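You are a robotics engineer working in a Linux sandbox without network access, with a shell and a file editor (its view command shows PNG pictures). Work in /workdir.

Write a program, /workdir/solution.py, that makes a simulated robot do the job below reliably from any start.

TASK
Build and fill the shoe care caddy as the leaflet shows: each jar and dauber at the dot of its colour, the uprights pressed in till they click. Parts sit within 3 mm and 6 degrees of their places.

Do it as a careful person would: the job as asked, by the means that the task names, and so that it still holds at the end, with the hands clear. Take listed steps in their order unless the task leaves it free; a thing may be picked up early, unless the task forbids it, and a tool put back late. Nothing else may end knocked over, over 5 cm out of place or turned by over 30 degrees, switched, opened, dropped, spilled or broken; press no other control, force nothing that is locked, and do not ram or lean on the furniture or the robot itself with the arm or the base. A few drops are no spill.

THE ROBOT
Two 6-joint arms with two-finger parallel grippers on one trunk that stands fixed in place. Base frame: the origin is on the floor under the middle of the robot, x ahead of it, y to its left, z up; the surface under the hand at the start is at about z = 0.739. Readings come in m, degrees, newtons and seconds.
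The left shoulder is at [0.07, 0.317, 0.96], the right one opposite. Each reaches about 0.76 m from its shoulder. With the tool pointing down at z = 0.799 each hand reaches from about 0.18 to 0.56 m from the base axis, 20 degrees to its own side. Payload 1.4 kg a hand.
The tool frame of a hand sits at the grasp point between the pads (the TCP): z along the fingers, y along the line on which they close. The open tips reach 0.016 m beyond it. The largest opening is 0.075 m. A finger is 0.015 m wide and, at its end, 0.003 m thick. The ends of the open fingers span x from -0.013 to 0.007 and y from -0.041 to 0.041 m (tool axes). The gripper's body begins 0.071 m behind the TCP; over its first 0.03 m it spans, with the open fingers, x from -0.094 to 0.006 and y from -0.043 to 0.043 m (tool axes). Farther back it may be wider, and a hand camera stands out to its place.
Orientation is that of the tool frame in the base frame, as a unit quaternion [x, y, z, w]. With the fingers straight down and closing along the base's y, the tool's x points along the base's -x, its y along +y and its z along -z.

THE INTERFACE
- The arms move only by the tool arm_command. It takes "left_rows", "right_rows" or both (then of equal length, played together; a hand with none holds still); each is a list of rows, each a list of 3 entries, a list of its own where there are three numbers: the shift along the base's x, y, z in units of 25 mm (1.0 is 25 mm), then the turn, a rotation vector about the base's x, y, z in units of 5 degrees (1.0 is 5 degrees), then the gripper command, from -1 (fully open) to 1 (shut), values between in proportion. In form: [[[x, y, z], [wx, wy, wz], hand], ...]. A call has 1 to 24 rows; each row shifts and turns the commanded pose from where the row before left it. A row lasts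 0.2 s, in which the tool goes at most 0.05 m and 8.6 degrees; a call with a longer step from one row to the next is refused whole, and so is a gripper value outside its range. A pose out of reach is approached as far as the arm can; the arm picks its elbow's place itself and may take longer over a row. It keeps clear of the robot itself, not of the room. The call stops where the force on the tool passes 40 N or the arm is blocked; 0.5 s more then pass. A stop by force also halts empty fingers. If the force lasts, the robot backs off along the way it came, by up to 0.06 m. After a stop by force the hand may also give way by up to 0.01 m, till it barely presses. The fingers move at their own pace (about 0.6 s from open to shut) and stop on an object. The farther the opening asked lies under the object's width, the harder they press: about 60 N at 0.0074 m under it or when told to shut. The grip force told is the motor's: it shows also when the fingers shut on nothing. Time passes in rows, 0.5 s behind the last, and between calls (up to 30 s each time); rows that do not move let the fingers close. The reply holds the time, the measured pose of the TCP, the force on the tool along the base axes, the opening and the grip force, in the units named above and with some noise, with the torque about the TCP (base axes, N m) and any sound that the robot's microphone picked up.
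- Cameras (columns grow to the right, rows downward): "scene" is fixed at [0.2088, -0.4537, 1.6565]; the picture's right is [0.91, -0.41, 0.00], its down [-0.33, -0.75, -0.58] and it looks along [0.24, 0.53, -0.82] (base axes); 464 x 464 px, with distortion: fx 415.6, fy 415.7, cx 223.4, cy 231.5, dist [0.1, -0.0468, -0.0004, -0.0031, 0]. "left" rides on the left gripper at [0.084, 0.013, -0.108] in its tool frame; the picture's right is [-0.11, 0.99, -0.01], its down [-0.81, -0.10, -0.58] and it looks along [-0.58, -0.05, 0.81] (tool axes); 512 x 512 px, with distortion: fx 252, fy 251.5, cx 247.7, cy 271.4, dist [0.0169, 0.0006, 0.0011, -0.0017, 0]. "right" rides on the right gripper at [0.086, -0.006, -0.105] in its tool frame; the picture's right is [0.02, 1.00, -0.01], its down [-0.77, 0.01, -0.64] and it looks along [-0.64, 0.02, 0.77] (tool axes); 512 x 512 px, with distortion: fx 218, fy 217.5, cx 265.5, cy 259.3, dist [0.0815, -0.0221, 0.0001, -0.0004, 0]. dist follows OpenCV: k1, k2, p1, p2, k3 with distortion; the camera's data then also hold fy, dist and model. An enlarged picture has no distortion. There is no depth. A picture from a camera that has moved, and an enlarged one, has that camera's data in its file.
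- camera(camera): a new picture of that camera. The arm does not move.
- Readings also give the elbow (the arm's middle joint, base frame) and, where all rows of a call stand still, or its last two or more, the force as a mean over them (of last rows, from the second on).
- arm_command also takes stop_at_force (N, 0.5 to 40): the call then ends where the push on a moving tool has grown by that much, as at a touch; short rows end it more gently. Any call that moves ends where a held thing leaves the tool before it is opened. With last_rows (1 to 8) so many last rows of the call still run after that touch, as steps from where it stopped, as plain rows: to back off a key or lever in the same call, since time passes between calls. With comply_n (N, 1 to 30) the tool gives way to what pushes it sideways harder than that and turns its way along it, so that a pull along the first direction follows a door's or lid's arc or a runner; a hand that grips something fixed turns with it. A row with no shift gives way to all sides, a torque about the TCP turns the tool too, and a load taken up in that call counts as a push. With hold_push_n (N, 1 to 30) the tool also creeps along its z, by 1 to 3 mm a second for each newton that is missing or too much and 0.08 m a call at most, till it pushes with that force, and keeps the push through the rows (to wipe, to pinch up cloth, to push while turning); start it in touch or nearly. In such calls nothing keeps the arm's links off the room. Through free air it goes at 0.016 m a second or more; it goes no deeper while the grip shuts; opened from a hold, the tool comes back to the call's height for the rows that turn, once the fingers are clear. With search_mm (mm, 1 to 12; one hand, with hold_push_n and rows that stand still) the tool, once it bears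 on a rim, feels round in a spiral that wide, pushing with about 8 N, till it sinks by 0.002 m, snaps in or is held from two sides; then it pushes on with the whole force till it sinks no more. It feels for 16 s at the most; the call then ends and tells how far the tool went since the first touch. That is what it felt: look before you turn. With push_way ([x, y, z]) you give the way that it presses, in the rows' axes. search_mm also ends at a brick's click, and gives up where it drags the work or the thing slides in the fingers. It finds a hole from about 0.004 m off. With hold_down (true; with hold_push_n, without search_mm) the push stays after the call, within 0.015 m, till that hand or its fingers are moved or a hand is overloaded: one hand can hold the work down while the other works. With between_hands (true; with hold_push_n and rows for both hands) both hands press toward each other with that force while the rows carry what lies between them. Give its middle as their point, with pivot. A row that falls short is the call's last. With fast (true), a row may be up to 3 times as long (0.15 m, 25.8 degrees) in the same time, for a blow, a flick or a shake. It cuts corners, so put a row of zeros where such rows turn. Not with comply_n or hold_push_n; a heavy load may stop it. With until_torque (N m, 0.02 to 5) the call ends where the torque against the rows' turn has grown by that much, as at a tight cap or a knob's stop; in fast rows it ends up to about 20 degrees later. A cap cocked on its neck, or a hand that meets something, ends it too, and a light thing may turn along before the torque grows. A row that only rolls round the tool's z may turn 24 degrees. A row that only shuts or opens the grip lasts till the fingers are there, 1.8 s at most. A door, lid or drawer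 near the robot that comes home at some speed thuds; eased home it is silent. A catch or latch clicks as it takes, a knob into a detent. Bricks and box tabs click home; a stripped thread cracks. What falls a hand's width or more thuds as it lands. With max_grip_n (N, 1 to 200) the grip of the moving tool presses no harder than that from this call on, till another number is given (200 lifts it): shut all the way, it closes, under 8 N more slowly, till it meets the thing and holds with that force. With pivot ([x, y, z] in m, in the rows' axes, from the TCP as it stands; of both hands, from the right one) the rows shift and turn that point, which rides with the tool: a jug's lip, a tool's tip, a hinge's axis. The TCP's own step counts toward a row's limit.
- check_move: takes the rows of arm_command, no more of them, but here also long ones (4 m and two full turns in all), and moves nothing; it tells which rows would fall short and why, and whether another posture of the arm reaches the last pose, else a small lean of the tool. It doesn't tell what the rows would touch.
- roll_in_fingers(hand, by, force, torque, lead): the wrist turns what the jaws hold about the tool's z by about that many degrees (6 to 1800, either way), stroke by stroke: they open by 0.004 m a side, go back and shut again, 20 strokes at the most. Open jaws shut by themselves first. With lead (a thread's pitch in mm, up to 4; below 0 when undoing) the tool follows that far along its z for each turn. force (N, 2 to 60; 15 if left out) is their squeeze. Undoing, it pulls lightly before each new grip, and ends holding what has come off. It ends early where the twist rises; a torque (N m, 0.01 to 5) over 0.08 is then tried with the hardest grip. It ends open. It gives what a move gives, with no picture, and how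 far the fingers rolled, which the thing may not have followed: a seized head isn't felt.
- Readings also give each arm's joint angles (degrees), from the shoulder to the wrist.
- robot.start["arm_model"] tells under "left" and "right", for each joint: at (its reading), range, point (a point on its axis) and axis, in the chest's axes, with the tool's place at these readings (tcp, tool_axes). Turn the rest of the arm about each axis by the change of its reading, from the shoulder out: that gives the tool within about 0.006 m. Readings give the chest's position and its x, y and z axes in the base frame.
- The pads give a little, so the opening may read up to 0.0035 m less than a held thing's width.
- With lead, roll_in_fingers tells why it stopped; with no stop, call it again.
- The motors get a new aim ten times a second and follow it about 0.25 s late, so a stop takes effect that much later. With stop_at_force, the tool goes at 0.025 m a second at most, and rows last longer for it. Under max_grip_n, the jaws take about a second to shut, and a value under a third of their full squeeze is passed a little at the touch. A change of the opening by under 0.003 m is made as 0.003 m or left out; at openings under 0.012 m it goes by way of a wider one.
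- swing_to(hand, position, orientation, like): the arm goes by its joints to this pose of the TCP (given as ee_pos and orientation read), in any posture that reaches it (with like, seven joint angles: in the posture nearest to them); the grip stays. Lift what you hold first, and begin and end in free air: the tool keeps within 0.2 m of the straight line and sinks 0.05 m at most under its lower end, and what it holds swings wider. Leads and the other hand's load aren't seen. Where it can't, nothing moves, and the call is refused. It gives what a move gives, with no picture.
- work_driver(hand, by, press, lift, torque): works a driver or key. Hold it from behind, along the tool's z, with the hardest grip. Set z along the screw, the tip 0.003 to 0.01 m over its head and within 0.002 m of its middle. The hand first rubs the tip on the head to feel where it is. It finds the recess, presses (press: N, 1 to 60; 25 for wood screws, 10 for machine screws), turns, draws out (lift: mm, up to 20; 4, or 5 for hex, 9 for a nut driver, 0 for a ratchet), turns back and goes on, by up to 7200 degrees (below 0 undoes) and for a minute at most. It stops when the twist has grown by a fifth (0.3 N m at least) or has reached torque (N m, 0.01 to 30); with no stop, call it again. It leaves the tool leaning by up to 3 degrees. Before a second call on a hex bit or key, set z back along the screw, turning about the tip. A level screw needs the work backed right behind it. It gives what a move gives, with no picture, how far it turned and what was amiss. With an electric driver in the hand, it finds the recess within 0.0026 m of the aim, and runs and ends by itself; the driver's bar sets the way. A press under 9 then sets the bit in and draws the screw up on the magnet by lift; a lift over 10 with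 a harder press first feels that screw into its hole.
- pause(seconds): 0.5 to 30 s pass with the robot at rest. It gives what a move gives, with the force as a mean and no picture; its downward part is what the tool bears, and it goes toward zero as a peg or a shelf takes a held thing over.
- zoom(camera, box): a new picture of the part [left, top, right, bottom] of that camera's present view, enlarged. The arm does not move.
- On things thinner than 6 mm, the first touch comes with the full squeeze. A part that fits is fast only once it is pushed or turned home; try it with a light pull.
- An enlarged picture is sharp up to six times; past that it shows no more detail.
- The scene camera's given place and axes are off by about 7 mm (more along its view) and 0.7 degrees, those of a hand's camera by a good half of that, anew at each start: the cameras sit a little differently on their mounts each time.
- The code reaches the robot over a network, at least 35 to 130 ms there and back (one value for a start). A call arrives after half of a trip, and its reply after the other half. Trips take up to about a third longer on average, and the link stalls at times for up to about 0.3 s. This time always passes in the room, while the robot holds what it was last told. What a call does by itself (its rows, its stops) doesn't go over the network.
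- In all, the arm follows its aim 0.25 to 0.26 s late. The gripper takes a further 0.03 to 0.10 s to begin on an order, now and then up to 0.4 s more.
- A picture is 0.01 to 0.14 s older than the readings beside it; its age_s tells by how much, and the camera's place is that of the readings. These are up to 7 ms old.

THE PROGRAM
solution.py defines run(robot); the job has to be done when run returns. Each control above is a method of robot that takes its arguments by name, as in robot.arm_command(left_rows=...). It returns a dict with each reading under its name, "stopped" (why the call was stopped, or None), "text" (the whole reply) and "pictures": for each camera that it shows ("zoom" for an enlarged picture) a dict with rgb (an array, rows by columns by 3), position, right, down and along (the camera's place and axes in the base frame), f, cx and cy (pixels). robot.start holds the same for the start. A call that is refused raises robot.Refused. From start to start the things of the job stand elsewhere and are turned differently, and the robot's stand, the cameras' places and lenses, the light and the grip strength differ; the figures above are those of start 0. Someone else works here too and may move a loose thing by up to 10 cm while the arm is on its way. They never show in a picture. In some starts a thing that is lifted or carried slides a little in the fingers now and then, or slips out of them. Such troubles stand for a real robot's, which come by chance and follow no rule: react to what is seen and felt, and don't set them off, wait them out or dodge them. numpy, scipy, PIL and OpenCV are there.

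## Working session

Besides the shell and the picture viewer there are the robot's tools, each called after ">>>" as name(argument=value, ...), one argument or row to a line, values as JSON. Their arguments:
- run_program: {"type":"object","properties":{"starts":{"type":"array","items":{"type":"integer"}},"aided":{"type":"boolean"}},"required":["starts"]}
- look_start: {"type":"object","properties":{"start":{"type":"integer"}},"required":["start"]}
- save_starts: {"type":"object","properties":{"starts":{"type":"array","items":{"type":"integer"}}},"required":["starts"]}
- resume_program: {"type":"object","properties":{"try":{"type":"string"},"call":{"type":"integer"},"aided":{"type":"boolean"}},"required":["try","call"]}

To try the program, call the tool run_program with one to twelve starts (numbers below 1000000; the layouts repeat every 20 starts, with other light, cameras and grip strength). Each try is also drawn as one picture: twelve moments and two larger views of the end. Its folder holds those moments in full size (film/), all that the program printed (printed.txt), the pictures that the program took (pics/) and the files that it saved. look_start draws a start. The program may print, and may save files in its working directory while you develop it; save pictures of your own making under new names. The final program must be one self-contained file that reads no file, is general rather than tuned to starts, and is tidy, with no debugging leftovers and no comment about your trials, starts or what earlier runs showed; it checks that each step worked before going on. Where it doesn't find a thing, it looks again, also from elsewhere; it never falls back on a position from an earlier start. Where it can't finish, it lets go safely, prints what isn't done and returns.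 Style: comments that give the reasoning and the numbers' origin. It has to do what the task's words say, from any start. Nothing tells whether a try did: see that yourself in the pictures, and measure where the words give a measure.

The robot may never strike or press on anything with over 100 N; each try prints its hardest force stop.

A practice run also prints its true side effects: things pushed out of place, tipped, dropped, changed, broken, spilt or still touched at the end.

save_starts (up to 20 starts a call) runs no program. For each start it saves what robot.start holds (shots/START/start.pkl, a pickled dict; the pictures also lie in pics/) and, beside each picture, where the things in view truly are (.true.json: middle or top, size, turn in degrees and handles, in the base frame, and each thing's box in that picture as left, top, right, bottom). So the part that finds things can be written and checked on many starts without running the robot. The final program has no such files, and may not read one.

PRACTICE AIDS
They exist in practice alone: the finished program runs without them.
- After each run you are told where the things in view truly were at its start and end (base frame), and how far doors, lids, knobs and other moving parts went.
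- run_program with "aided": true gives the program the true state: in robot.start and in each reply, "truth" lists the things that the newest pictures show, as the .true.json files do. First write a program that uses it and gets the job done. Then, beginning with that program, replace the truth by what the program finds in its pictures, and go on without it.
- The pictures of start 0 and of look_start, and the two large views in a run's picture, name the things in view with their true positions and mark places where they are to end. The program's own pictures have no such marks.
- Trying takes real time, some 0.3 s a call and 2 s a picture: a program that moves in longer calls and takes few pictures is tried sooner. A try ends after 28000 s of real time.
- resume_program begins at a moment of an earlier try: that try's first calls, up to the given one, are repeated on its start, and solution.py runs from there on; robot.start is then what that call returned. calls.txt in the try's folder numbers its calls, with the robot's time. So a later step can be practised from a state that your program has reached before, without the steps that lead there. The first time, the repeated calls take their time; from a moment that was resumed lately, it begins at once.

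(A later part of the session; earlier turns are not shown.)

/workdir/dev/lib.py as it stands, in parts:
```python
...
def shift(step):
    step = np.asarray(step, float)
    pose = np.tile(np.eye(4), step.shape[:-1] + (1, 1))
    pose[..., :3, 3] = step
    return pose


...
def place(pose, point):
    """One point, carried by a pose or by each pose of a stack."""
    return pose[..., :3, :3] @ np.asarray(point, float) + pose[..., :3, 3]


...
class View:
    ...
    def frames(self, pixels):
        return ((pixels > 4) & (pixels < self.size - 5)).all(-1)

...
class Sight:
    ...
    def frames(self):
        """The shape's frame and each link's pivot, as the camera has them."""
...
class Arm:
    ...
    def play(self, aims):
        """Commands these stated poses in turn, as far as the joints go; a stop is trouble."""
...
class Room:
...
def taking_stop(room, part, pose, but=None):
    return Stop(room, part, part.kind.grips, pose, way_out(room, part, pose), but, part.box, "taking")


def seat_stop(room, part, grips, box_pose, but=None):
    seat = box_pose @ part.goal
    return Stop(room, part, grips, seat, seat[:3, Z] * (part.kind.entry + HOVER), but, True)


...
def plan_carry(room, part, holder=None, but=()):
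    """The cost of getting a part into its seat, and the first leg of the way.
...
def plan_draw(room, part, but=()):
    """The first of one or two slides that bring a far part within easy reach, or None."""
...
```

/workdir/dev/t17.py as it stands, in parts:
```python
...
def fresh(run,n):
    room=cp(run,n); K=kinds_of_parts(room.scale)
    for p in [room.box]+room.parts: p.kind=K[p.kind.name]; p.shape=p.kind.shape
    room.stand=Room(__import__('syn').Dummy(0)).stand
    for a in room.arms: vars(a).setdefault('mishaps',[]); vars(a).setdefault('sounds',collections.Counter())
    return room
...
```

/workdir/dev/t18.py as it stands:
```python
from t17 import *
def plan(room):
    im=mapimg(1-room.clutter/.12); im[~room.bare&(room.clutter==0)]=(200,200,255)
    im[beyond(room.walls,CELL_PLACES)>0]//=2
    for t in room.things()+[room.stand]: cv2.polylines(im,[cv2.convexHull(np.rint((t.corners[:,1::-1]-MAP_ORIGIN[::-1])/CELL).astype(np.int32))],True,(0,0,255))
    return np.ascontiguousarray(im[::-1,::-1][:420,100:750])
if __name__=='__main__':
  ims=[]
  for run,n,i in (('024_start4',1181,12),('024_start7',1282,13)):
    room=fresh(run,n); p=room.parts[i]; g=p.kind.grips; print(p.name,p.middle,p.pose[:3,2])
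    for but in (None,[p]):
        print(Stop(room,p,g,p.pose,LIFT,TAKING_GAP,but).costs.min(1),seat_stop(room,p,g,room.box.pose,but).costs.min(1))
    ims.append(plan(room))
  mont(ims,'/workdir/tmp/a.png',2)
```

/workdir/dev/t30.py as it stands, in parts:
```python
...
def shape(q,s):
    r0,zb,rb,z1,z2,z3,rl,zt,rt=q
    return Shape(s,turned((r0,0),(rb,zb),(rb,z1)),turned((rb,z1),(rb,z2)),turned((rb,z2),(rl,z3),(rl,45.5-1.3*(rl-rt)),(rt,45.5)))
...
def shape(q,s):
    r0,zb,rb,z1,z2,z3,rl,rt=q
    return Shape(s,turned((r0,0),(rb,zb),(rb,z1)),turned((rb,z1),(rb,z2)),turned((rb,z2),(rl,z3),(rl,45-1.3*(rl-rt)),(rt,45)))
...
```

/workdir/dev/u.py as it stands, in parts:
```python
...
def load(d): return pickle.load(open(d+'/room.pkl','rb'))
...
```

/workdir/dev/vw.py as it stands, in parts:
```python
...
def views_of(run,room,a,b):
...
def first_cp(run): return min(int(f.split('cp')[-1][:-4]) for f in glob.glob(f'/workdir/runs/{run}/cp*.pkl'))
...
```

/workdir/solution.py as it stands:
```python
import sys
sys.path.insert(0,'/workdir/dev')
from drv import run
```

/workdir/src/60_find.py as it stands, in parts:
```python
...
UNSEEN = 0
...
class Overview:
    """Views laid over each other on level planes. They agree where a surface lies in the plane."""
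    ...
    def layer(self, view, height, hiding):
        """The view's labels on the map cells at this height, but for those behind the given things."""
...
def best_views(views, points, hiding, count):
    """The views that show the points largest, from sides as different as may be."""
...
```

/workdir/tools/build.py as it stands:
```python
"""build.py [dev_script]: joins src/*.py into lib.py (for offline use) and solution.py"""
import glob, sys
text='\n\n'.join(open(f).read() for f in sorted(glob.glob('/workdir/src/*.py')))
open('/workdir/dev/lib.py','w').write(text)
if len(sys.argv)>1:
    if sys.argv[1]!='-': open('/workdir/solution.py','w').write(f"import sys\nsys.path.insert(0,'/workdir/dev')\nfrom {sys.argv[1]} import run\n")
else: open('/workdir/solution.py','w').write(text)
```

>>> run_program(
  starts=[32,34,0,15,16,17,18,19],
  aided=true,
)

```text
start 32: the program did not end by itself; ended at 876 s after 516 calls; force stops 0; side effects: none; picture: runs/028_start32/film.png
truly, at the start (base frame, m): caddy box middle [0.457, -0.274, 0.755], turned -134.0 degrees; long divider middle [0.26, -0.445, 0.756], turned -127.0 degrees; short divider middle [0.186, -0.4, 0.756], turned 143.0 degrees; short divider middle [0.22, -0.426, 0.756], turned 143.0 degrees; shine brush middle [0.197, -0.588, 0.76], turned -17.0 degrees; handle bar middle [0.256, -0.149, 0.745], turned 59.0 degrees; black cream jar middle [0.526, 0.207, 0.76], turned 47.0 degrees; black cream dauber middle [0.426, 0.167, 0.794], turned 1.0 degrees; brown cream jar middle [0.724, -0.167, 0.76], turned 73.0 degrees; brown cream dauber middle [0.397, 0.115, 0.794], turned 99.0 degrees; red cream jar middle [0.749, 0.071, 0.76], turned -175.0 degrees; red cream dauber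 middle [0.368, 0.063, 0.794], turned 132.0 degrees; peg middle [0.37, -0.471, 0.748], turned -119.0 degrees; peg middle [0.345, -0.515, 0.748], turned -119.0 degrees; upright middle [0.482, 0.123, 0.822], turned -121.0 degrees; upright middle [0.435, 0.039, 0.822], turned 61.0 degrees
truly, at the end (base frame, m): caddy box middle [0.457, -0.274, 0.755], turned -134.0 degrees; long divider middle [0.451, -0.268, 0.76], turned 46.0 degrees; short divider middle [0.454, -0.219, 0.76], turned -135.0 degrees; short divider middle [0.403, -0.272, 0.76], turned -134.0 degrees; shine brush middle [0.477, -0.291, 0.769], turned 46.0 degrees; handle bar middle [0.199, -0.153, 0.745], turned 59.0 degrees; black cream jar middle [0.526, 0.207, 0.76], turned 47.0 degrees; black cream dauber middle [0.426, 0.167, 0.794], turned 1.0 degrees; brown cream jar middle [0.724, -0.167, 0.76], turned 73.0 degrees; brown cream dauber middle [0.397, 0.115, 0.794], turned 99.0 degrees; red cream jar middle [0.749, 0.071, 0.76], turned -175.0 degrees; red cream dauber middle [0.368, 0.063, 0.794], turned 132.0 degrees; peg middle [0.37, -0.471, 0.748], turned -119.0 degrees; peg middle [0.345, -0.515, 0.748], turned -119.0 degrees; upright middle [0.482, 0.123, 0.822], turned -121.0 degrees; upright middle [0.435, 0.039, 0.822], turned 61.0 degrees

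start 34: the program ran to its end; ended at 1276 s after 707 calls; force stops 3, the hardest at 46 N; side effects: none; picture: runs/028_start34/film.png
truly, at the start (base frame, m): caddy box middle [0.513, -0.052, 0.753], turned -107.0 degrees; long divider middle [0.492, -0.324, 0.754], turned -93.0 degrees; short divider middle [0.413, -0.329, 0.754], turned 177.0 degrees; short divider middle [0.453, -0.331, 0.754], turned 177.0 degrees; shine brush middle [0.521, -0.492, 0.758], turned 1.0 degrees; handle bar middle [0.65, -0.058, 0.743], turned -99.0 degrees; black cream jar middle [0.416, 0.352, 0.758], turned -168.0 degrees; black cream dauber middle [0.421, 0.19, 0.789], turned -112.0 degrees; brown cream jar middle [0.698, 0.314, 0.758], turned -107.0 degrees; brown cream dauber middle [0.471, 0.286, 0.789], turned -28.0 degrees; red cream jar middle [0.549, 0.352, 0.758], turned 140.0 degrees; red cream dauber middle [0.446, 0.238, 0.789], turned -110.0 degrees; peg middle [0.606, -0.288, 0.748], turned -120.0 degrees; peg middle [0.579, -0.334, 0.748], turned -120.0 degrees; upright middle [0.523, 0.247, 0.814], turned 62.0 degrees; upright middle [0.482, 0.168, 0.814], turned 62.0 degrees
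truly, at the end (base frame, m): caddy box middle [0.365, 0.001, 0.753], turned 9.0 degrees; long divider middle [0.366, -0.006, 0.757], turned -171.0 degrees; short divider middle [0.337, -0.04, 0.757], turned 9.0 degrees; short divider middle [0.403, -0.029, 0.757], turned 9.0 degrees; shine brush middle [0.361, 0.027, 0.766], turned 9.0 degrees; handle bar middle [0.65, -0.058, 0.743], turned -99.0 degrees; black cream jar middle [0.416, 0.352, 0.758], turned -168.0 degrees; black cream dauber middle [0.421, 0.19, 0.789], turned -112.0 degrees; brown cream jar middle [0.698, 0.314, 0.758], turned -107.0 degrees; brown cream dauber middle [0.471, 0.286, 0.789], turned -28.0 degrees; red cream jar middle [0.549, 0.352, 0.758], turned 140.0 degrees; red cream dauber middle [0.446, 0.238, 0.789], turned -110.0 degrees; peg middle [0.606, -0.288, 0.748], turned -120.0 degrees; peg middle [0.579, -0.334, 0.748], turned -120.0 degrees; upright middle [0.523, 0.247, 0.814], turned 62.0 degrees; upright middle [0.482, 0.168, 0.814], turned 62.0 degrees

start 0: the program ran to its end; ended at 1594 s after 1109 calls; force stops 0; side effects: none; picture: runs/028_start0/film.png
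truly, at the start (base frame, m): caddy box middle [0.378, 0.208, 0.758], turned -174.0 degrees; long divider middle [0.431, -0.074, 0.759], turned -118.0 degrees; short divider middle [0.348, -0.05, 0.759], turned 152.0 degrees; short divider middle [0.385, -0.069, 0.759], turned 152.0 degrees; shine brush middle [0.682, -0.233, 0.763], turned -178.0 degrees; handle bar middle [0.641, 0.178, 0.747], turned -98.0 degrees; black cream jar middle [0.569, 0.565, 0.763], turned 86.0 degrees; black cream dauber middle [0.406, 0.426, 0.796], turned -102.0 degrees; brown cream jar middle [0.615, 0.459, 0.763], turned -103.0 degrees; brown cream dauber middle [0.407, 0.484, 0.796], turned -92.0 degrees; red cream jar middle [0.282, 0.511, 0.763], turned -123.0 degrees; red cream dauber middle [0.405, 0.368, 0.796], turned 56.0 degrees; peg middle [0.55, 0.019, 0.752], turned -63.0 degrees; peg middle [0.572, -0.024, 0.752], turned -63.0 degrees; upright middle [0.476, 0.472, 0.824], turned -89.0 degrees; upright middle [0.474, 0.377, 0.824], turned -90.0 degrees
truly, at the end (base frame, m): caddy box middle [0.425, 0.155, 0.758], turned -120.0 degrees; long divider middle [0.417, 0.16, 0.762], turned -120.0 degrees; short divider middle [0.372, 0.144, 0.762], turned -120.0 degrees; short divider middle [0.407, 0.206, 0.762], turned -120.0 degrees; shine brush middle [0.446, 0.142, 0.771], turned -119.0 degrees; handle bar middle [0.417, 0.159, 0.878], turned 60.0 degrees; black cream jar middle [0.423, 0.239, 0.771], turned 11.0 degrees; black cream dauber middle [0.522, 0.181, 0.799], turned 137.0 degrees; brown cream jar middle [0.386, 0.177, 0.771], turned 166.0 degrees; brown cream dauber middle [0.487, 0.119, 0.799], turned 28.0 degrees; red cream jar middle [0.351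, 0.114, 0.771], turned 101.0 degrees; red cream dauber middle [0.452, 0.057, 0.799], turned 161.0 degrees; peg middle [0.474, 0.275, 0.891], turned -119.0 degrees; peg middle [0.348, 0.052, 0.891], turned -121.0 degrees; upright middle [0.481, 0.271, 0.827], turned -120.0 degrees; upright middle [0.354, 0.048, 0.827], turned -119.0 degrees

start 15: the program ran to its end; ended at 1526 s after 1137 calls; force stops 0; side effects: none; picture: runs/028_start15/film.png
truly, at the start (base frame, m): caddy box middle [0.305, -0.015, 0.749], turned 75.0 degrees; long divider middle [0.425, -0.281, 0.75], turned -90.0 degrees; short divider middle [0.344, -0.281, 0.75], turned 180.0 degrees; short divider middle [0.384, -0.281, 0.75], turned 180.0 degrees; shine brush middle [0.652, -0.437, 0.754], turned -6.0 degrees; handle bar middle [0.577, -0.087, 0.739], turned -129.0 degrees; black cream jar middle [0.375, 0.354, 0.754], turned -54.0 degrees; black cream dauber middle [0.45, 0.26, 0.786], turned 16.0 degrees; brown cream jar middle [0.653, 0.25, 0.754], turned 174.0 degrees; brown cream dauber middle [0.433, 0.207, 0.786], turned -17.0 degrees; red cream jar middle [0.745, 0.349, 0.754], turned -111.0 degrees; red cream dauber middle [0.467, 0.313, 0.786], turned -61.0 degrees; peg middle [0.573, -0.264, 0.743], turned -73.0 degrees; peg middle [0.586, -0.308, 0.743], turned -73.0 degrees; upright middle [0.527, 0.283, 0.812], turned 72.0 degrees; upright middle [0.499, 0.196, 0.812], turned 72.0 degrees
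truly, at the end (base frame, m): caddy box middle [0.375, 0.006, 0.749], turned 34.0 degrees; long divider middle [0.379, 0.0, 0.753], turned -146.0 degrees; short divider middle [0.367, -0.043, 0.753], turned 35.0 degrees; short divider middle [0.424, -0.005, 0.753], turned 34.0 degrees; shine brush middle [0.359, 0.028, 0.762], turned 34.0 degrees; handle bar middle [0.38, 0.0, 0.864], turned -146.0 degrees; black cream jar middle [0.341, -0.068, 0.762], turned -50.0 degrees; black cream dauber middle [0.279, 0.026, 0.789], turned -131.0 degrees; brown cream jar middle [0.399, -0.029, 0.762], turned -167.0 degrees; brown cream dauber middle [0.336, 0.063, 0.789], turned 152.0 degrees; red cream jar middle [0.456, 0.01, 0.762], turned -122.0 degrees; red cream dauber middle [0.393, 0.102, 0.789], turned -117.0 degrees; peg middle [0.485, 0.062, 0.877], turned 33.0 degrees; peg middle [0.281, -0.074, 0.877], turned 34.0 degrees; upright middle [0.277, -0.069, 0.815], turned 34.0 degrees; upright middle [0.481, 0.068, 0.815], turned 34.0 degrees

start 16: the program ran to its end; ended at 2240 s after 1446 calls; force stops 0; side effects: none; picture: runs/028_start16/film.png
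truly, at the start (base frame, m): caddy box middle [0.447, -0.04, 0.753], turned 170.0 degrees; long divider middle [0.417, -0.296, 0.749], turned -102.0 degrees; short divider middle [0.31, -0.271, 0.754], turned 172.0 degrees; short divider middle [0.351, -0.277, 0.754], turned 172.0 degrees; shine brush middle [0.346, -0.48, 0.757], turned -20.0 degrees; handle bar middle [0.641, 0.014, 0.742], turned 80.0 degrees; black cream jar middle [0.464, 0.345, 0.757], turned -105.0 degrees; black cream dauber middle [0.497, 0.236, 0.79], turned -73.0 degrees; brown cream jar middle [0.682, 0.308, 0.757], turned 111.0 degrees; brown cream dauber middle [0.466, 0.188, 0.79], turned -24.0 degrees; red cream jar middle [0.772, 0.239, 0.757], turned -126.0 degrees; red cream dauber middle [0.434, 0.141, 0.79], turned -13.0 degrees; peg middle [0.691, -0.331, 0.746], turned -118.0 degrees; peg middle [0.667, -0.376, 0.746], turned -118.0 degrees; upright middle [0.547, 0.19, 0.817], turned 56.0 degrees; upright middle [0.496, 0.112, 0.817], turned 56.0 degrees
truly, at the end (base frame, m): caddy box middle [0.385, -0.019, 0.753], turned 172.0 degrees; long divider middle [0.387, -0.012, 0.757], turned 172.0 degrees; short divider middle [0.426, 0.014, 0.757], turned 172.0 degrees; short divider middle [0.357, 0.024, 0.757], turned 172.0 degrees; shine brush middle [0.381, -0.046, 0.766], turned -8.0 degrees; handle bar middle [0.386, -0.012, 0.87], turned -8.0 degrees; black cream jar middle [0.462, 0.012, 0.766], turned -143.0 degrees; black cream dauber middle [0.444, -0.1, 0.793], turned -86.0 degrees; brown cream jar middle [0.391, 0.023, 0.766], turned 58.0 degrees; brown cream dauber middle [0.375, -0.09, 0.793], turned -123.0 degrees; red cream jar middle [0.322, 0.033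, 0.766], turned 166.0 degrees; red cream dauber middle [0.306, -0.08, 0.793], turned 114.0 degrees; peg middle [0.512, -0.022, 0.883], turned 173.0 degrees; peg middle [0.264, 0.013, 0.883], turned 174.0 degrees; upright middle [0.511, -0.029, 0.82], turned -8.0 degrees; upright middle [0.262, 0.007, 0.82], turned -8.0 degrees

start 17: the program ran to its end; ended at 1484 s after 1095 calls; force stops 0; side effects: none; picture: runs/028_start17/film.png
truly, at the start (base frame, m): caddy box middle [0.318, 0.213, 0.753], turned -44.0 degrees; long divider middle [0.581, 0.07, 0.754], turned -61.0 degrees; short divider middle [0.512, 0.032, 0.754], turned -151.0 degrees; short divider middle [0.547, 0.051, 0.754], turned -151.0 degrees; shine brush middle [0.695, -0.032, 0.757], turned 35.0 degrees; handle bar middle [0.589, 0.32, 0.743], turned -34.0 degrees; black cream jar middle [0.361, 0.689, 0.757], turned -127.0 degrees; black cream dauber middle [0.232, 0.579, 0.788], turned -28.0 degrees; brown cream dauber middle [0.238, 0.471, 0.788], turned 41.0 degrees; red cream jar middle [0.158, 0.616, 0.757], turned -40.0 degrees; red cream dauber middle [0.235, 0.525, 0.788], turned -88.0 degrees; peg middle [0.614, 0.199, 0.747], turned -57.0 degrees; peg middle [0.641, 0.158, 0.747], turned -57.0 degrees; upright middle [0.296, 0.573, 0.813], turned 94.0 degrees; upright middle [0.301, 0.485, 0.813], turned 96.0 degrees; dauber holder middle [0.275, 0.527, 0.747], turned -86.0 degrees
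truly, at the end (base frame, m): caddy box middle [0.376, 0.103, 0.753], turned -100.0 degrees; long divider middle [0.368, 0.105, 0.756], turned -100.0 degrees; short divider middle [0.345, 0.142, 0.756], turned -100.0 degrees; short divider middle [0.334, 0.077, 0.756], turned -100.0 degrees; shine brush middle [0.401, 0.099, 0.765], turned 80.0 degrees; handle bar middle [0.368, 0.105, 0.864], turned -100.0 degrees; black cream jar middle [0.348, 0.175, 0.765], turned -122.0 degrees; black cream dauber middle [0.453, 0.156, 0.791], turned 82.0 degrees; brown cream jar middle [0.335, 0.11, 0.765], turned 0.0 degrees; brown cream dauber middle [0.441, 0.091, 0.791], turned -119.0 degrees; red cream jar middle [0.324, 0.044, 0.765], turned -155.0 degrees; red cream dauber middle [0.43, 0.026, 0.791], turned 111.0 degrees; peg middle [0.382, 0.223, 0.876], turned -100.0 degrees; peg middle [0.341, -0.011, 0.876], turned -103.0 degrees; upright middle [0.389, 0.221, 0.816], turned 79.0 degrees; upright middle [0.347, -0.012, 0.816], turned 80.0 degrees

start 18: the program ran to its end; ended at 1515 s after 1117 calls; force stops 0; side effects: none; picture: runs/028_start18/film.png
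truly, at the start (base frame, m): caddy box middle [0.375, 0.054, 0.749], turned 106.0 degrees; long divider middle [0.56, -0.173, 0.75], turned -78.0 degrees; short divider middle [0.48, -0.189, 0.75], turned -168.0 degrees; short divider middle [0.52, -0.181, 0.75], turned 11.0 degrees; shine brush middle [0.523, -0.368, 0.753], turned -8.0 degrees; handle bar middle [0.545, 0.151, 0.739], turned 94.0 degrees; black cream jar middle [0.686, 0.425, 0.753], turned 14.0 degrees; black cream dauber middle [0.334, 0.309, 0.785], turned 179.0 degrees; brown cream jar middle [0.418, 0.494, 0.753], turned -17.0 degrees; brown cream dauber middle [0.348, 0.255, 0.785], turned 128.0 degrees; red cream jar middle [0.516, 0.484, 0.753], turned -33.0 degrees; red cream dauber middle [0.319, 0.363, 0.785], turned 6.0 degrees; peg middle [0.663, -0.115, 0.742], turned -92.0 degrees; peg middle [0.661, -0.165, 0.742], turned -92.0 degrees; upright middle [0.386, 0.37, 0.812], turned 105.0 degrees; upright middle [0.41, 0.282, 0.812], turned 105.0 degrees
truly, at the end (base frame, m): caddy box middle [0.329, 0.044, 0.749], turned 10.0 degrees; long divider middle [0.33, 0.036, 0.753], turned 10.0 degrees; short divider middle [0.302, 0.001, 0.753], turned 10.0 degrees; short divider middle [0.369, 0.013, 0.753], turned 10.0 degrees; shine brush middle [0.325, 0.068, 0.761], turned 10.0 degrees; handle bar middle [0.331, 0.035, 0.864], turned -170.0 degrees; black cream jar middle [0.268, -0.01, 0.761], turned -126.0 degrees; black cream dauber middle [0.25, 0.099, 0.788], turned -156.0 degrees; brown cream jar middle [0.337, 0.002, 0.761], turned -157.0 degrees; brown cream dauber middle [0.317, 0.111, 0.788], turned -71.0 degrees; red cream jar middle [0.404, 0.014, 0.761], turned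 22.0 degrees; red cream dauber middle [0.385, 0.123, 0.788], turned -59.0 degrees; peg middle [0.211, 0.007, 0.876], turned 10.0 degrees; peg middle [0.453, 0.05, 0.877], turned 10.0 degrees; upright middle [0.452, 0.057, 0.815], turned 10.0 degrees; upright middle [0.21, 0.014, 0.815], turned 10.0 degrees

start 19: the program ran to its end; ended at 2394 s after 1533 calls; force stops 1, the hardest at 43 N; side effects: none; picture: runs/028_start19/film.png
truly, at the start (base frame, m): caddy box middle [0.38, 0.238, 0.76], turned 9.0 degrees; long divider middle [0.396, -0.048, 0.761], turned -80.0 degrees; short divider middle [0.314, -0.062, 0.761], turned -170.0 degrees; short divider middle [0.355, -0.055, 0.761], turned -171.0 degrees; shine brush middle [0.363, -0.229, 0.764], turned 22.0 degrees; handle bar middle [0.599, 0.386, 0.749], turned -87.0 degrees; black cream jar middle [0.433, 0.633, 0.764], turned 27.0 degrees; black cream dauber middle [0.355, 0.48, 0.797], turned 70.0 degrees; brown cream jar middle [0.522, 0.597, 0.764], turned -11.0 degrees; brown cream dauber middle [0.339, 0.535, 0.797], turned 44.0 degrees; red cream jar middle [0.264, 0.601, 0.764], turned -80.0 degrees; red cream dauber middle [0.371, 0.425, 0.797], turned -60.0 degrees; peg middle [0.516, 0.077, 0.753], turned -86.0 degrees; peg middle [0.52, 0.029, 0.753], turned -86.0 degrees; upright middle [0.407, 0.544, 0.824], turned 106.0 degrees; upright middle [0.433, 0.453, 0.824], turned 106.0 degrees
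truly, at the end (base frame, m): caddy box middle [0.384, 0.223, 0.76], turned -48.0 degrees; long divider middle [0.377, 0.218, 0.764], turned -49.0 degrees; short divider middle [0.332, 0.224, 0.764], turned -48.0 degrees; short divider middle [0.379, 0.172, 0.764], turned -48.0 degrees; shine brush middle [0.403, 0.241, 0.773], turned 132.0 degrees; handle bar middle [0.378, 0.218, 0.877], turned 132.0 degrees; black cream jar middle [0.305, 0.248, 0.773], turned -21.0 degrees; black cream dauber middle [0.39, 0.323, 0.8], turned -8.0 degrees; brown cream jar middle [0.352, 0.195, 0.773], turned 1.0 degrees; brown cream dauber middle [0.437, 0.27, 0.8], turned 176.0 degrees; red cream jar middle [0.398, 0.141, 0.773], turned 97.0 degrees; red cream dauber middle [0.484, 0.218, 0.8], turned -93.0 degrees; peg middle [0.456, 0.12, 0.891], turned -52.0 degrees; peg middle [0.289, 0.308, 0.89], turned -45.0 degrees; upright middle [0.294, 0.312, 0.827], turned 131.0 degrees; upright middle [0.461, 0.124, 0.827], turned 132.0 degrees
```

```bash
cd /workdir && N=1300 tools/L 028; tail -5 runs/028_start32/log.txt; cat runs/028_start32/printed.txt | tail -5 | cut -c1-300; tail -3 runs/028_start32/calls.txt; ls runs/028_start32 | grep -v jpg
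```

```text
028_start0 ...............{BOX 254 12.8 [8.3 8.4]} ..|888ba Linf .|903ba L6.1 {!! 952 heard: pop, pop} {!! 955 heard: snap, snap} |1045pe R2.6 {The caddy is built and filled.}
lo1.0 br1.8 ba1.1 sh1.8 up1.1 pe2.2 sh1.0 up0.5 pe1.0 ja0.4 da1.1 ja1.3 da0.4 ja1.1 da0.6
028_start15 ...............{BOX 302 17.0 [10.5 10.6]} .|531ja L7.2 .|1075pe R2.7 {The caddy is built and filled.}
lo1.0 br2.3 ba1.1 sh1.7 up0.8 pe1.2 sh1.3 up0.5 pe0.6 ja1.2 da1.3 ja0.8 da0.6 ja0.9 da0.6
028_start16 ...............{BOX 25 19.7 [11.1 11.2]} .|241di R1.0 (SEATED 0.65 [-1.8 1.1 2.3 1.7 1.4 0.] True) |517ja L1.4 (SEATED 0.84 [ 1.7 0.1 0.5 -0.2 0.3 0.] True) |602ja L5.7 .|961ba Linf .|974ba R2.7 {!! 1031 heard: pop} {!! 1058 row 2 (left hand): the arm was blocked (hand on somethin} {left arm was stopped: row 2 (left hand): the arm was blocked (ha} {!! 1109 heard: pop} {left arm was stopped: out of reach.} {left arm was stopped: out of reach.} |1188pe R11.6via .|1221pe L2.7 {!! 1258 heard: pop} {!! 1300 heard: snap, pop} |1311pe R10.5via .|1342pe R2.6 {Trouble: there is no clear way for the right arm.} ..|1378pe R1.6 {The caddy is built and filled.}
lo1.5 br1.6 ba1.3 sh1.1 up1.1 pe1.3 sh1.3 up0.7 pe1.7 ja2.3 da1.6 ja0.2 da1.3 ja0.4 da1.1
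028_start17 ...............{BOX 518 19.2 [11.2 11.3]} .|408br R6.3 |1032pe L4.1 {The caddy is built and filled.}
lo0.9 br1.0 ba0.8 sh1.0 up1.2 pe1.4 sh0.7 up1.5 pe1.5 ja0.6 da0.9 ja1.2 da1.0 ja1.0 da0.5
028_start18 ...............{BOX 236 14.2 [8.3 8.3]} ..|900ba L2.2 {!! 973 heard: pop} {!! 1002 heard: pop} |1055pe R3.1 {The caddy is built and filled.}
lo0.5 br1.1 ba1.2 sh0.5 up1.3 pe2.2 sh0.6 up0.6 pe1.1 ja1.2 da1.7 ja1.3 da1.4 ja1.0 da1.4
028_start19 ...............{BOX 152 16.8 [11.2 11.2]} .|267di L1.1 {Trouble: there is no clear way for the left arm.} {Trouble: there is no clear way for the left arm.} {Trouble: there is no clear way for the left arm.} |455br R5.4via .|485br L1.5 {Trouble: something holds the left hand back.} (br34) .|532br L2.8 (SEATED 0.78 [-1.6 -1.0.8 -2.2 0.1 0.3] True) |572ja L5.2 |1013ba L7.5 .|1025ba L3.5 {Trouble: something holds the left hand back.} .|1063ba L3.4 {Trouble: something holds the left hand back.} |1102ba L4.5 {Trouble: something holds the left hand back.} |1171ba L3.9 {!! 1246 heard: pop} {!! 1263 row 2 (left hand): the force on the tool passed its limi} {left arm was stopped: row 2 (left hand): the force on the tool p} |1382pe L3.2 {!! 1425 heard: pop} {left arm was stopped: out of reach.} {left arm was stopped: out of reach.} {left arm was stopped: out of reach.} {The caddy is built and filled.}
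lo1.0 br0.7 ba0.8 sh1.0 up1.5 pe2.6 sh1.2 up1.8 pe2.0!t34,y-4 ja1.4 da0.9 ja0.7 da0.9 ja1.5 da0.8
028_start32 ...............{BOX 166 15.0 [11.6 11.8]} |283di R8.2via .|387di R5.2via .|516ja Linf
028_start34 ...............{BOX 571 19.9 [10.4 10.4]} ..|485ja L1.5 {!! 487 row 24 (left hand): the arm was blocked; the commanded po} {left arm was stopped: row 24 (left hand): the arm was blocked; t} |516ja L1.6 {Trouble: something holds the left hand back.} {!! 535 row 23 (left hand): the force on the tool passed its limi} {left arm was stopped: row 23 (left hand): the force on the tool } {left arm was stopped: out of reach.} |593ja L2.0 {!! 596 row 6 (left hand): the force on the tool passed its limit} {left arm was stopped: row 6 (left hand): the force on the tool p} {left arm was stopped: out of reach.} |652ja L2.0 {Trouble: something holds the left hand back.} |700ja L2.2 {!! 703 row 6 (left hand): the force on the tool passed its limit} {left arm was stopped: row 6 (left hand): the force on the tool p} {Not done: black jar, brown jar, red jar, black dauber, brown dau}
lo0.9 br2.0 sh1.1 sh1.3
  509 off -0.2 1.1 1.0 rot 0.0 0.1 0.2 push 0 0 -1 m 89 85 87 84
  512 off 0.1 0.8 0.9 rot -0.0 0.0 0.3 push 0 0 -1 m 88 85 86 84
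SEATED 0.79 [ 0.3  1.1  0.5  0.9 -0.1  0.2] True
CHECKPOINT 516 black jar cpu 177
PLAN inf left False
514 876.1 s arm_command
515 876.2 s zoom
516 876.2 s zoom
calls.txt
cp224.pkl
cp283.pkl
cp308.pkl
cp387.pkl
cp414.pkl
cp478.pkl
cp516.pkl
film
film.png
log.txt
pics
printed.txt
solution.py
```

```bash
cd /workdir; free -g | head -2; tools/L 028_start18 900 1056 | cut -c1-90 | grep -v LAST; cd dev; cat > t35.py <<'E'
from t32 import *
import resource
room=fresh('028_start32',516); p=next(p for p in room.parts if not p.done)
a=plan(room); r2=fresh('028_start34',485); cv2.imwrite('/workdir/tmp/a.png',np.hstack([a,plan(r2)])); print(r2.walls[-3:])
t=time.time(); print(plan_carry(room,p)[0],time.time()-t); print(taking_stop(room,p,p.pose,[p]).costs.min(1),seat_stop(room,p,p.kind.grips,room.box.pose,[p]).costs.min(1))
print(plan_draw(room,p),time.time()-t,resource.getrusage(0).ru_maxrss/1e3)
E
timeout 500 python t35.py | cut -c1-200 | tail -8
```

```text
               total        used        free      shared  buff/cache   available
Mem:               3           0           3           0           0           3
CHECKPOINT 900 bar cpu 236
PLAN 2.2 left False
GRASP 35.9 36.5
 923 off -0.6 -2.6 56.1 rot 0.3 -0.4 0.1 push 0 0 0 m 91 95 91 - 89 - 93 97
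 926 off -0.3 1.0 42.2 rot 0.2 -0.2 0.1 push 0 -0 -1 m 90 89 92 - 88 - 93 95
 935 off 0.6 -0.8 38.0 rot 0.2 0.1 0.2 push -0 -1 2 m 91 90 90 - 89 - 93 95
 939 off 0.0 0.6 38.6 rot 0.1 0.2 0.2 push -0 -1 2 m 91 90 91 - 87 - 93 94
 948 off 0.0 1.1 39.1 rot 0.2 0.1 0.2 push 0 -2 -1 m 91 92 91 - 86 - 93 96
 951 off 0.4 0.2 35.5 rot 0.1 0.2 -0.1 push -0 0 -1 m 91 91 91 - 87 - 94 96
 954 off -0.5 -0.3 30.0 rot 0.1 0.1 0.0 push -0 -1 -1 m 90 91 91 - 89 - 93 95
 957 off 0.2 0.1 25.9 rot -0.2 0.0 -0.0 push -0 0 -2 m 90 92 92 - 87 - 94 97
 960 off 0.4 -0.4 20.7 rot -0.1 -0.1 0.2 push -0 0 -2 m 84 90 93 - 91 - 95 95
 963 off 0.2 0.1 15.8 rot -0.3 -0.2 0.2 push -0 1 -2 m 87 92 89 - 91 - 94 94
 966 off -0.3 -0.7 10.1 rot -0.2 0.1 -0.1 push -0 0 -1 m 85 91 94 - 89 - 94 94
 969 off -0.6 0.8 5.2 rot -0.3 0.1 -0.1 push 0 1 -1 m 85 91 96 - 89 - 93 92
 972 off -0.1 0.0 0.6 rot 0.7 0.1 0.1 push 0 0 -2 m 87 89 94 - 85 - 97 95
!! 973 heard: pop
 975 off -0.5 -0.3 0.5 rot 0.2 -0.0 0.1 push 0 1 -4 m 86 91 95 - 86 - 95 92
!! 977 heard: snap
SEATED 0.92 [-0.3 0.5 0.6 0.8 -0. 0.1] True
!! 1002 heard: pop
!! 1003 heard: snap
CHECKPOINT 1005 peg cpu 245
PLAN 3.7 right False
GRASP 14.7 16.3
 1021 off -4.6 0.8 54.0 rot 0.3 0.4 -0.0 push 0 0 0 m 95 95 93 80 97 93
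 1026 off -0.6 -0.4 37.0 rot 0.1 -0.1 0.0 push 3 -1 -1 m 94 96 95 90 97 92
 1029 off -0.8 1.4 34.4 rot 0.2 0.1 -0.0 push 1 -2 -2 m 95 97 95 91 97 93
 1032 off 0.7 -0.2 28.6 rot -0.0 0.2 0.0 push -0 -1 -1 m 98 96 95 90 98 91
 1035 off -0.0 0.3 24.2 rot -0.0 0.6 0.0 push -1 -1 -2 m 95 97 96 93 97 95
 1038 off -0.6 -0.2 20.5 rot 0.0 0.2 -0.0 push -0 -1 -2 m 93 82 92 93 98 95
 1041 off -0.3 -0.1 16.1 rot 0.2 0.2 -0.0 push -0 -1 -2 m 93 87 90 93 99 99
 1044 off -0.1 -0.1 11.8 rot -0.2 0.4 0.0 push -0 -1 -3 m 95 81 92 88 99 99
 1047 off 0.2 -0.2 6.7 rot -0.0 -0.1 -0.0 push -0 -1 -3 m 92 68 92 91 99 99
 1050 off 0.4 0.2 0.1 rot -0.0 -0.9 -0.0 push -0 -1 -3 m 93 90 94 93 99 99
SEATED 0.93 [ 0.7 -0.3 -0.1 0.2 -2. 0. ] True
CHECKPOINT 1055 peg cpu 249
PLAN 3.1 right False
GRASP 14.7 16.3
[inf inf] [2.32 0.96]
Leg(arm=<lib.Arm object at 0x7f6f0a13c440>, grip=np.void(([[-0.7782426882030872, 0.4890738003669033, 0.39388467354430884, -0.001966284857450376], [0.5314293649850853, 0.8471006708862737, -0.0018120197
       [ 0.  ,  1.  , -0.  ,  0.2 ],
       [-0.  ,  0.  ,  1.  ,  0.73],
       [ 0.  ,  0.  ,  0.  ,  1.  ]]), end=array([[ 1.  , -0.  ,  0.  ,  0.48],
       [ 0.  ,  1.  , -0.  ,  0.24],
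       [-0.  ,  0.  ,  1.  ,  0.73],
       [ 0.  ,  0.  ,  0.  ,  1.  ]])) 24.662263870239258 2728.344
```

View /workdir/tmp/a.png

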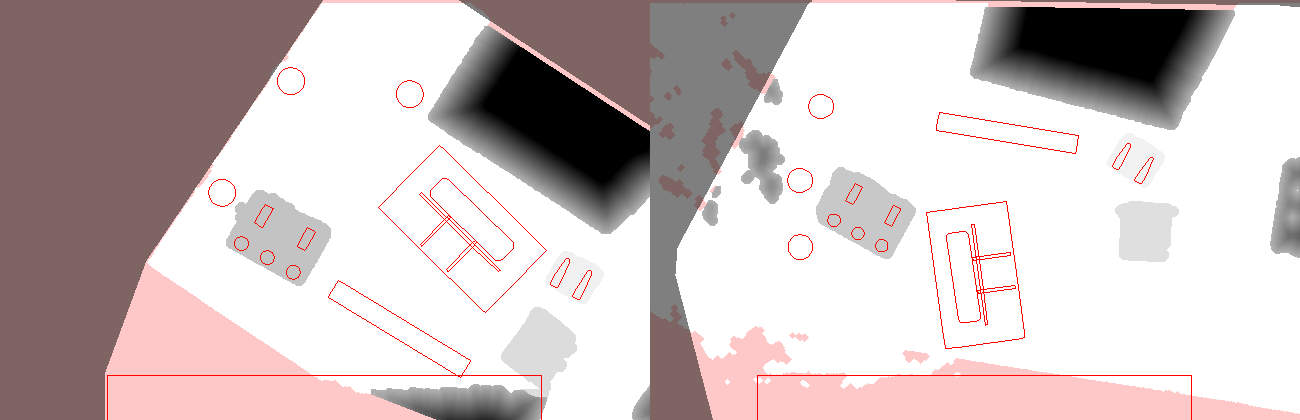

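```bash
cd /workdir && for r in 0 16 18 19; do grep -h heard runs/028_start$r/log.txt | sed -E 's/!! ([0-9]+).*heard: /\1:/; s/, /+/' | tr '\n' ' '; echo; done; cd dev; cat > t36.py <<'E'
from t32 import *
def top(view,room,img):
    plane=np.array([(0,CELL,0,0),(CELL,0,0,0),(*MAP_ORIGIN,room.table,1)]).T; local=(inverse(view.pose)@plane)[:3]
    lens=np.array([(view.focal,0,view.centre[0]),(0,view.focal,view.centre[1]),(0,0,1)])
    return cv2.warpPerspective(img,lens@local,MAP_CELLS[::-1],flags=cv2.WARP_INVERSE_MAP|cv2.INTER_LINEAR)
def first_views(run):
    room=fresh(run,first_cp(run)); V=[v for v in views_of(run,room,0,first_cp(run)) if v.wide][:56]; return room,V
if __name__=='__main__':
    room,V=first_views('028_start34'); ov=Overview(room,V)
    S=np.array([ov.layer(v,room.table,[])!=UNSEEN for v in V]); I=sum(top(v,room,v.rgb).astype(float)*s[...,None] for v,s in zip(V,S))/(S.sum(0)[...,None]+1e-3)
    v=best_views(V,np.array([[x,.41,room.table] for x in (.3,.4,.5,.6)]),[],2)
    cv2.imwrite('/workdir/tmp/a.png',np.hstack([I[::-1,::-1,::-1][:,:500]*1.3]+[cv2.resize(x.rgb[...,::-1],(480,480)) for x in v]))
E
python t36.py; sed -n '/def layer/,/return layer/p' ../src/60_find.py | sed -n 6,11p
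```

```text
818:snap 882:snap 952:pop+pop 955:snap+snap 
894:snap 955:snap 1031:pop 1034:snap 1109:pop 1172:snap 1258:pop 1300:snap+pop 1309:snap 
816:snap 894:snap 973:pop 977:snap 1002:pop 1003:snap 
934:snap 1007:snap 1246:pop 1250:snap 1425:pop 1527:snap 
        layer = cv2.warpPerspective(view.labels, lens @ local, MAP_CELLS[::-1], borderValue=UNSEEN,
                                    flags=cv2.INTER_NEAREST | cv2.WARP_INVERSE_MAP)
        rows, columns = np.ogrid[:MAP_CELLS[0], :MAP_CELLS[1]]
        layer[local[Z, 0] * columns < -local[Z, 1] * rows - local[Z, 2]] = UNSEEN   # behind the camera
        eye = view.pose[:3, 3]
        for corners in (apply(thing.pose, solid) for thing in hiding for solid in thing.shape.solids):[ WARN:0@4.795] global loadsave.cpp:1063 imwrite_ Unsupported depth image for selected encoder is fallbacked to CV_8U.
```

View /workdir/tmp/a.png

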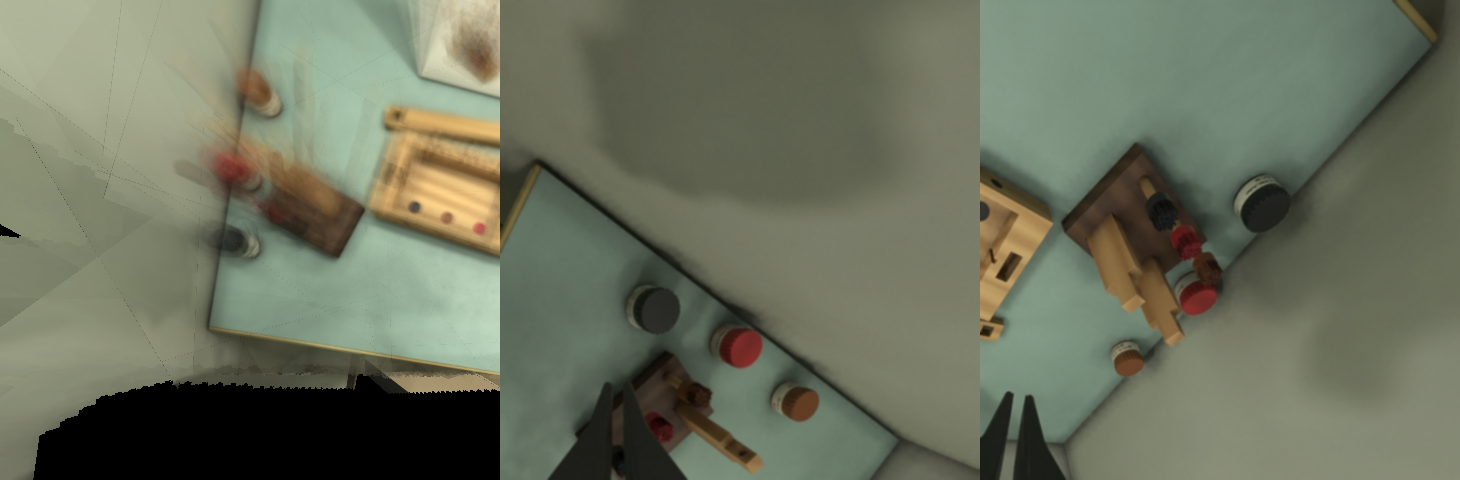

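```bash
cd /workdir && grep -n "stopped\|Trouble" runs/028_start19/log.txt | wc -l; cd dev; python - <<'E'
from t32 import *
for run,a,b in (('028_start19',1255,1530),('028_start16',1040,1180)):
    M=pickle.load(open(f'/workdir/runs/{run}/moves.pkl','rb')); room=fresh(run,b); U=[p for p in room.parts if p.kind.name=='upright']; print(run,[(place(u.pose,u.shape.size*UP)*1000).astype(int) for u in U])
    for i,m in enumerate(M):
        if a<=m[0]<=b and abs(m[3]-m[4]).max()<1e-6:
            for m in M[i-2:i+1]:
                arm=room.arms[m[1]=='right']; T=arm.frames(m[5])[-1]
                print(m[0],m[1][0],m[2],'q',*(m[5]/DEG).astype(int),'lead',*((m[3]-m[4])/DEG).round().astype(int),'F',*np.array(m[6]).astype(int),'tip',*(place(T,TIP*MM*UP)*1000).astype(int),'lean %d'%(np.arccos(-T[2,2])/DEG))
E
```

```text
12
028_start19 [array([288, 312, 905]), array([456, 126, 906])]
1261 l 2 q -10 -14 42 52 1 75 lead 0 2 3 3 -4 -1 F -3 -1 28 tip 283 309 901 lean 10
1262 l 2 q -10 -14 42 52 1 75 lead 0 3 4 4 -6 -1 F -3 -2 37 tip 282 308 900 lean 9
1263 l 2 q -10 -15 42 52 3 75 lead 0 0 0 0 0 0 F 0 0 1 tip 286 313 906 lean 11
1457 l 2 q 9 -25 49 50 4 -86 lead 2 5 3 8 2 3 F -1 0 24 tip 279 311 901 lean 16
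1458 l 2 q 7 -27 51 49 7 -88 lead 3 6 5 11 1 5 F 0 0 29 tip 278 311 900 lean 19
1459 l 2 q 4 -29 53 48 11 -92 lead 0 0 0 0 0 0 F -3 0 33 tip 278 311 899 lean 22
1459 l 2 q 4 -29 53 48 11 -92 lead 0 0 0 0 0 0 F -3 0 33 tip 278 311 899 lean 22
1460 l 1 q 3 -29 53 47 11 -92 lead 0 0 0 1 0 0 F -2 0 32 tip 281 311 901 lean 23
1461 l 6 q 3 -29 53 47 11 -92 lead 0 0 0 0 0 0 F 0 2 28 tip 281 310 901 lean 23
1462 l 1 q 3 -30 53 47 11 -92 lead 0 0 0 1 0 0 F 2 1 26 tip 283 311 902 lean 24
1463 l 6 q -2 -32 54 77 11 -96 lead 2 -1 -9 -16 1 -1 F 0 2 0 tip 151 294 887 lean 15
1464 l 22 q -2 -32 54 77 11 -95 lead 0 0 0 0 0 0 F 0 0 0 tip 151 294 887 lean 15
028_start16 [array([509, -27, 899]), array([261,   8, 899])]
1056 l 2 q -32 42 -24 46 -1 -86 lead 0 8 6 13 5 2 F 2 -1 22 tip 501 -24 890 lean 21
1057 l 2 q -32 43 -24 47 -1 -86 lead 0 10 7 16 7 3 F 3 -3 28 tip 499 -24 883 lean 20
1058 l 2 q -32 42 -24 44 -2 -86 lead 0 0 0 0 0 0 F -1 1 0 tip 511 -36 905 lean 25
1117 l 2 q -68 4 26 36 8 62 lead 2 9 -10 15 -6 0 F -1 1 16 tip 257 9 898 lean 19
1118 l 2 q -71 0 37 24 13 61 lead 3 9 -7 19 -10 0 F 0 1 24 tip 253 12 892 lean 28
1119 l 2 q -71 -1 39 21 14 61 lead 0 0 0 0 0 0 F -3 3 25 tip 253 13 891 lean 30
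1120 l 1 q -71 -1 39 21 14 61 lead 0 0 0 1 0 0 F -1 2 25 tip 255 11 893 lean 30
1121 l 6 q -74 -4 43 39 7 56 lead 0 -4 -7 -7 8 3 F 0 0 -1 tip 193 87 862 lean 11
1122 l 11 q -74 -4 44 39 5 56 lead 0 0 0 0 0 0 F 0 0 1 tip 185 94 853 lean 8
```

```bash
cd /workdir && cat tools/score.py | cut -c1-260; cat > dev/exp1.py <<'E'
from lib import *
def run(robot):
    room=Room(robot); arm=room.arms[1]
    def show(r): print([l for l in r['text'].splitlines() if not l.startswith(('left','chest','right_e','right_g','right_m','right_o'))])
    arm.opening=0; arm.play([shift((0,0,-.16))@arm.aim])
    for _ in range(2): r=robot.arm_command(right_rows=[[[0,0,-.4],[0,0,0],1]]*4)
    print(r['right_wrist_force'],r['right_ee_pos'])
    r=robot.swing_to(hand='right',position=list(r['right_ee_pos']),orientation=list(r['right_orientation']),like=list(r['right_joint angles'])); show(r); print(r['right_ee_pos'])
    r=robot.arm_command(right_rows=[[[0,0,1],[0,0,0],1]]*2); print(r['right_ee_pos'])
    r=robot.arm_command(right_rows=[[[-1,0,0],[0,0,0],1]]*6); show(r); print(r['right_ee_pos'])
    r=robot.swing_to(hand='right',position=list(r['right_ee_pos']),orientation=list(r['right_orientation']),like=list(r['right_joint angles'])); show(r); print(r['right_ee_pos'])
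E
python tools/build.py exp1
```

```text
"""score.py run...: true end errors in the box frame (aided drv runs)"""
import pickle,sys,glob,numpy as np
def goals():
    G=[('long divider',0,-8,21.7),('brush',0,24.8,30.3),('bar',0,-8,130.5)]
    for s in(-1,1): G+=[('short divider',s*33.7,-37.2,21.7),('upright',s*121,-8,83.1),('peg',s*121,-14.65,144.3)]
    for x in(-67.45,0,67.45): G+=[('jar',x,-41.1,30.5),('dauber',x,67.9,57)]
    return G
def errors(things):
    b=[t for t in things if t['name']=='caddy box'][-1]; s=b['size'][0]/277.5*1000; a=np.radians(b['yaw']); out=[]
    P=np.array([t['centre'] for t in things])*1000-np.array(b['centre'])*1000+(0,0,18*s)
    P=P@np.array([[np.cos(a),-np.sin(a),0],[np.sin(a),np.cos(a),0],[0,0,1]])
    for n,*g in goals():
        c=[(np.linalg.norm(p-np.multiply(g,s)),*(p-np.multiply(g,s)),t['tilt'],0 if n in('jar','dauber') else (t['yaw']-b['yaw']+90)%180-90) for p,t in zip(P,things) if t['name'].endswith(n)]
        out.append((n,*(min(c) if c else [np.nan]*6)))
    return out
def final(d):
    T=pickle.load(open(d+'/truth.pkl','rb')); return [t for n,L in T[-7:] for t in L]
if __name__=='__main__':
    for d in sorted(x for a in sys.argv[1:] for x in glob.glob('/workdir/runs/'+a+'*')):
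        print(d[14:],*['%s%.1f'%(n[:2],e)+('!t%d,y%d'%(t,y) if max(t*(n!='peg'),abs(y))>3 else '') for n,e,_,_,_,t,y in errors(final(d)) if e<30])
```

>>> run_program(
  starts=[0],
  aided=true,
)

```text
start 0: the program crashed; ended at 8 s after 7 calls; force stops 0; side effects: none; picture: runs/029_start0/film.png
truly, at the start (base frame, m): caddy box middle [0.378, 0.208, 0.758], turned -174.0 degrees; long divider middle [0.431, -0.074, 0.759], turned -118.0 degrees; short divider middle [0.348, -0.05, 0.759], turned 152.0 degrees; short divider middle [0.385, -0.069, 0.759], turned 152.0 degrees; shine brush middle [0.682, -0.233, 0.763], turned -178.0 degrees; handle bar middle [0.641, 0.178, 0.747], turned -98.0 degrees; black cream jar middle [0.569, 0.565, 0.763], turned 86.0 degrees; black cream dauber middle [0.406, 0.426, 0.796], turned -102.0 degrees; brown cream jar middle [0.615, 0.459, 0.763], turned -103.0 degrees; brown cream dauber middle [0.407, 0.484, 0.796], turned -92.0 degrees; red cream jar middle [0.282, 0.511, 0.763], turned -123.0 degrees; red cream dauber middle [0.405, 0.368, 0.796], turned 56.0 degrees; peg middle [0.55, 0.019, 0.752], turned -63.0 degrees; peg middle [0.572, -0.024, 0.752], turned -63.0 degrees; upright middle [0.476, 0.472, 0.824], turned -89.0 degrees; upright middle [0.474, 0.377, 0.824], turned -90.0 degrees
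truly, at the end (base frame, m): caddy box middle [0.378, 0.208, 0.758], turned -174.0 degrees; long divider middle [0.431, -0.074, 0.759], turned -118.0 degrees; short divider middle [0.348, -0.05, 0.759], turned 152.0 degrees; short divider middle [0.385, -0.069, 0.759], turned 152.0 degrees; shine brush middle [0.682, -0.233, 0.763], turned -178.0 degrees; handle bar middle [0.641, 0.178, 0.747], turned -98.0 degrees; black cream jar middle [0.569, 0.565, 0.763], turned 86.0 degrees; black cream dauber middle [0.406, 0.426, 0.796], turned -102.0 degrees; brown cream jar middle [0.615, 0.459, 0.763], turned -103.0 degrees; brown cream dauber middle [0.407, 0.484, 0.796], turned -92.0 degrees; red cream jar middle [0.282, 0.511, 0.763], turned -123.0 degrees; red cream dauber middle [0.405, 0.368, 0.796], turned 56.0 degrees; peg middle [0.55, 0.019, 0.752], turned -63.0 degrees; peg middle [0.572, -0.024, 0.752], turned -63.0 degrees; upright middle [0.476, 0.472, 0.824], turned -89.0 degrees; upright middle [0.474, 0.377, 0.824], turned -90.0 degrees
[-2.4, 1.7, 25.1] [0.3171, -0.3486, 0.7517]
['time: 5.0', 'right_wrist_force: [1.2, 0.4, 1.6]', 'right_joint angles: [-9.0, 29.8, 0.0, 124.8, 26.8, 90.7, -8.8]']
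[0.3162, -0.3492, 0.7543]
[0.3153, -0.3486, 0.7998]
['time: 7.8', 'right_wrist_force: [0.4, -0.9, 0.3]', 'right_joint angles: [-15.4, -3.5, 0.0, 153.6, 31.5, 90.8, -15.3]', "right hand out of reach, approached as far as the arm can: row 6 (row 6: the arm would meet the robot's body; short by 0.013 m and 0.0 degrees)", "right joints allow a turn about the tool's z of: [0.0, -30.0]"]
[0.1807, -0.3475, 0.8021]
Traceback (most recent call last):
  File "/workdir/dev/exp1.py", line 11, in run
    r=robot.swing_to(hand='right',position=list(r['right_ee_pos']),orientation=list(r['right_orientation']),like=list(r['right_joint angles'])); show(r); print(r['right_ee_pos'])
Refused: it found no way there; nothing moved
```

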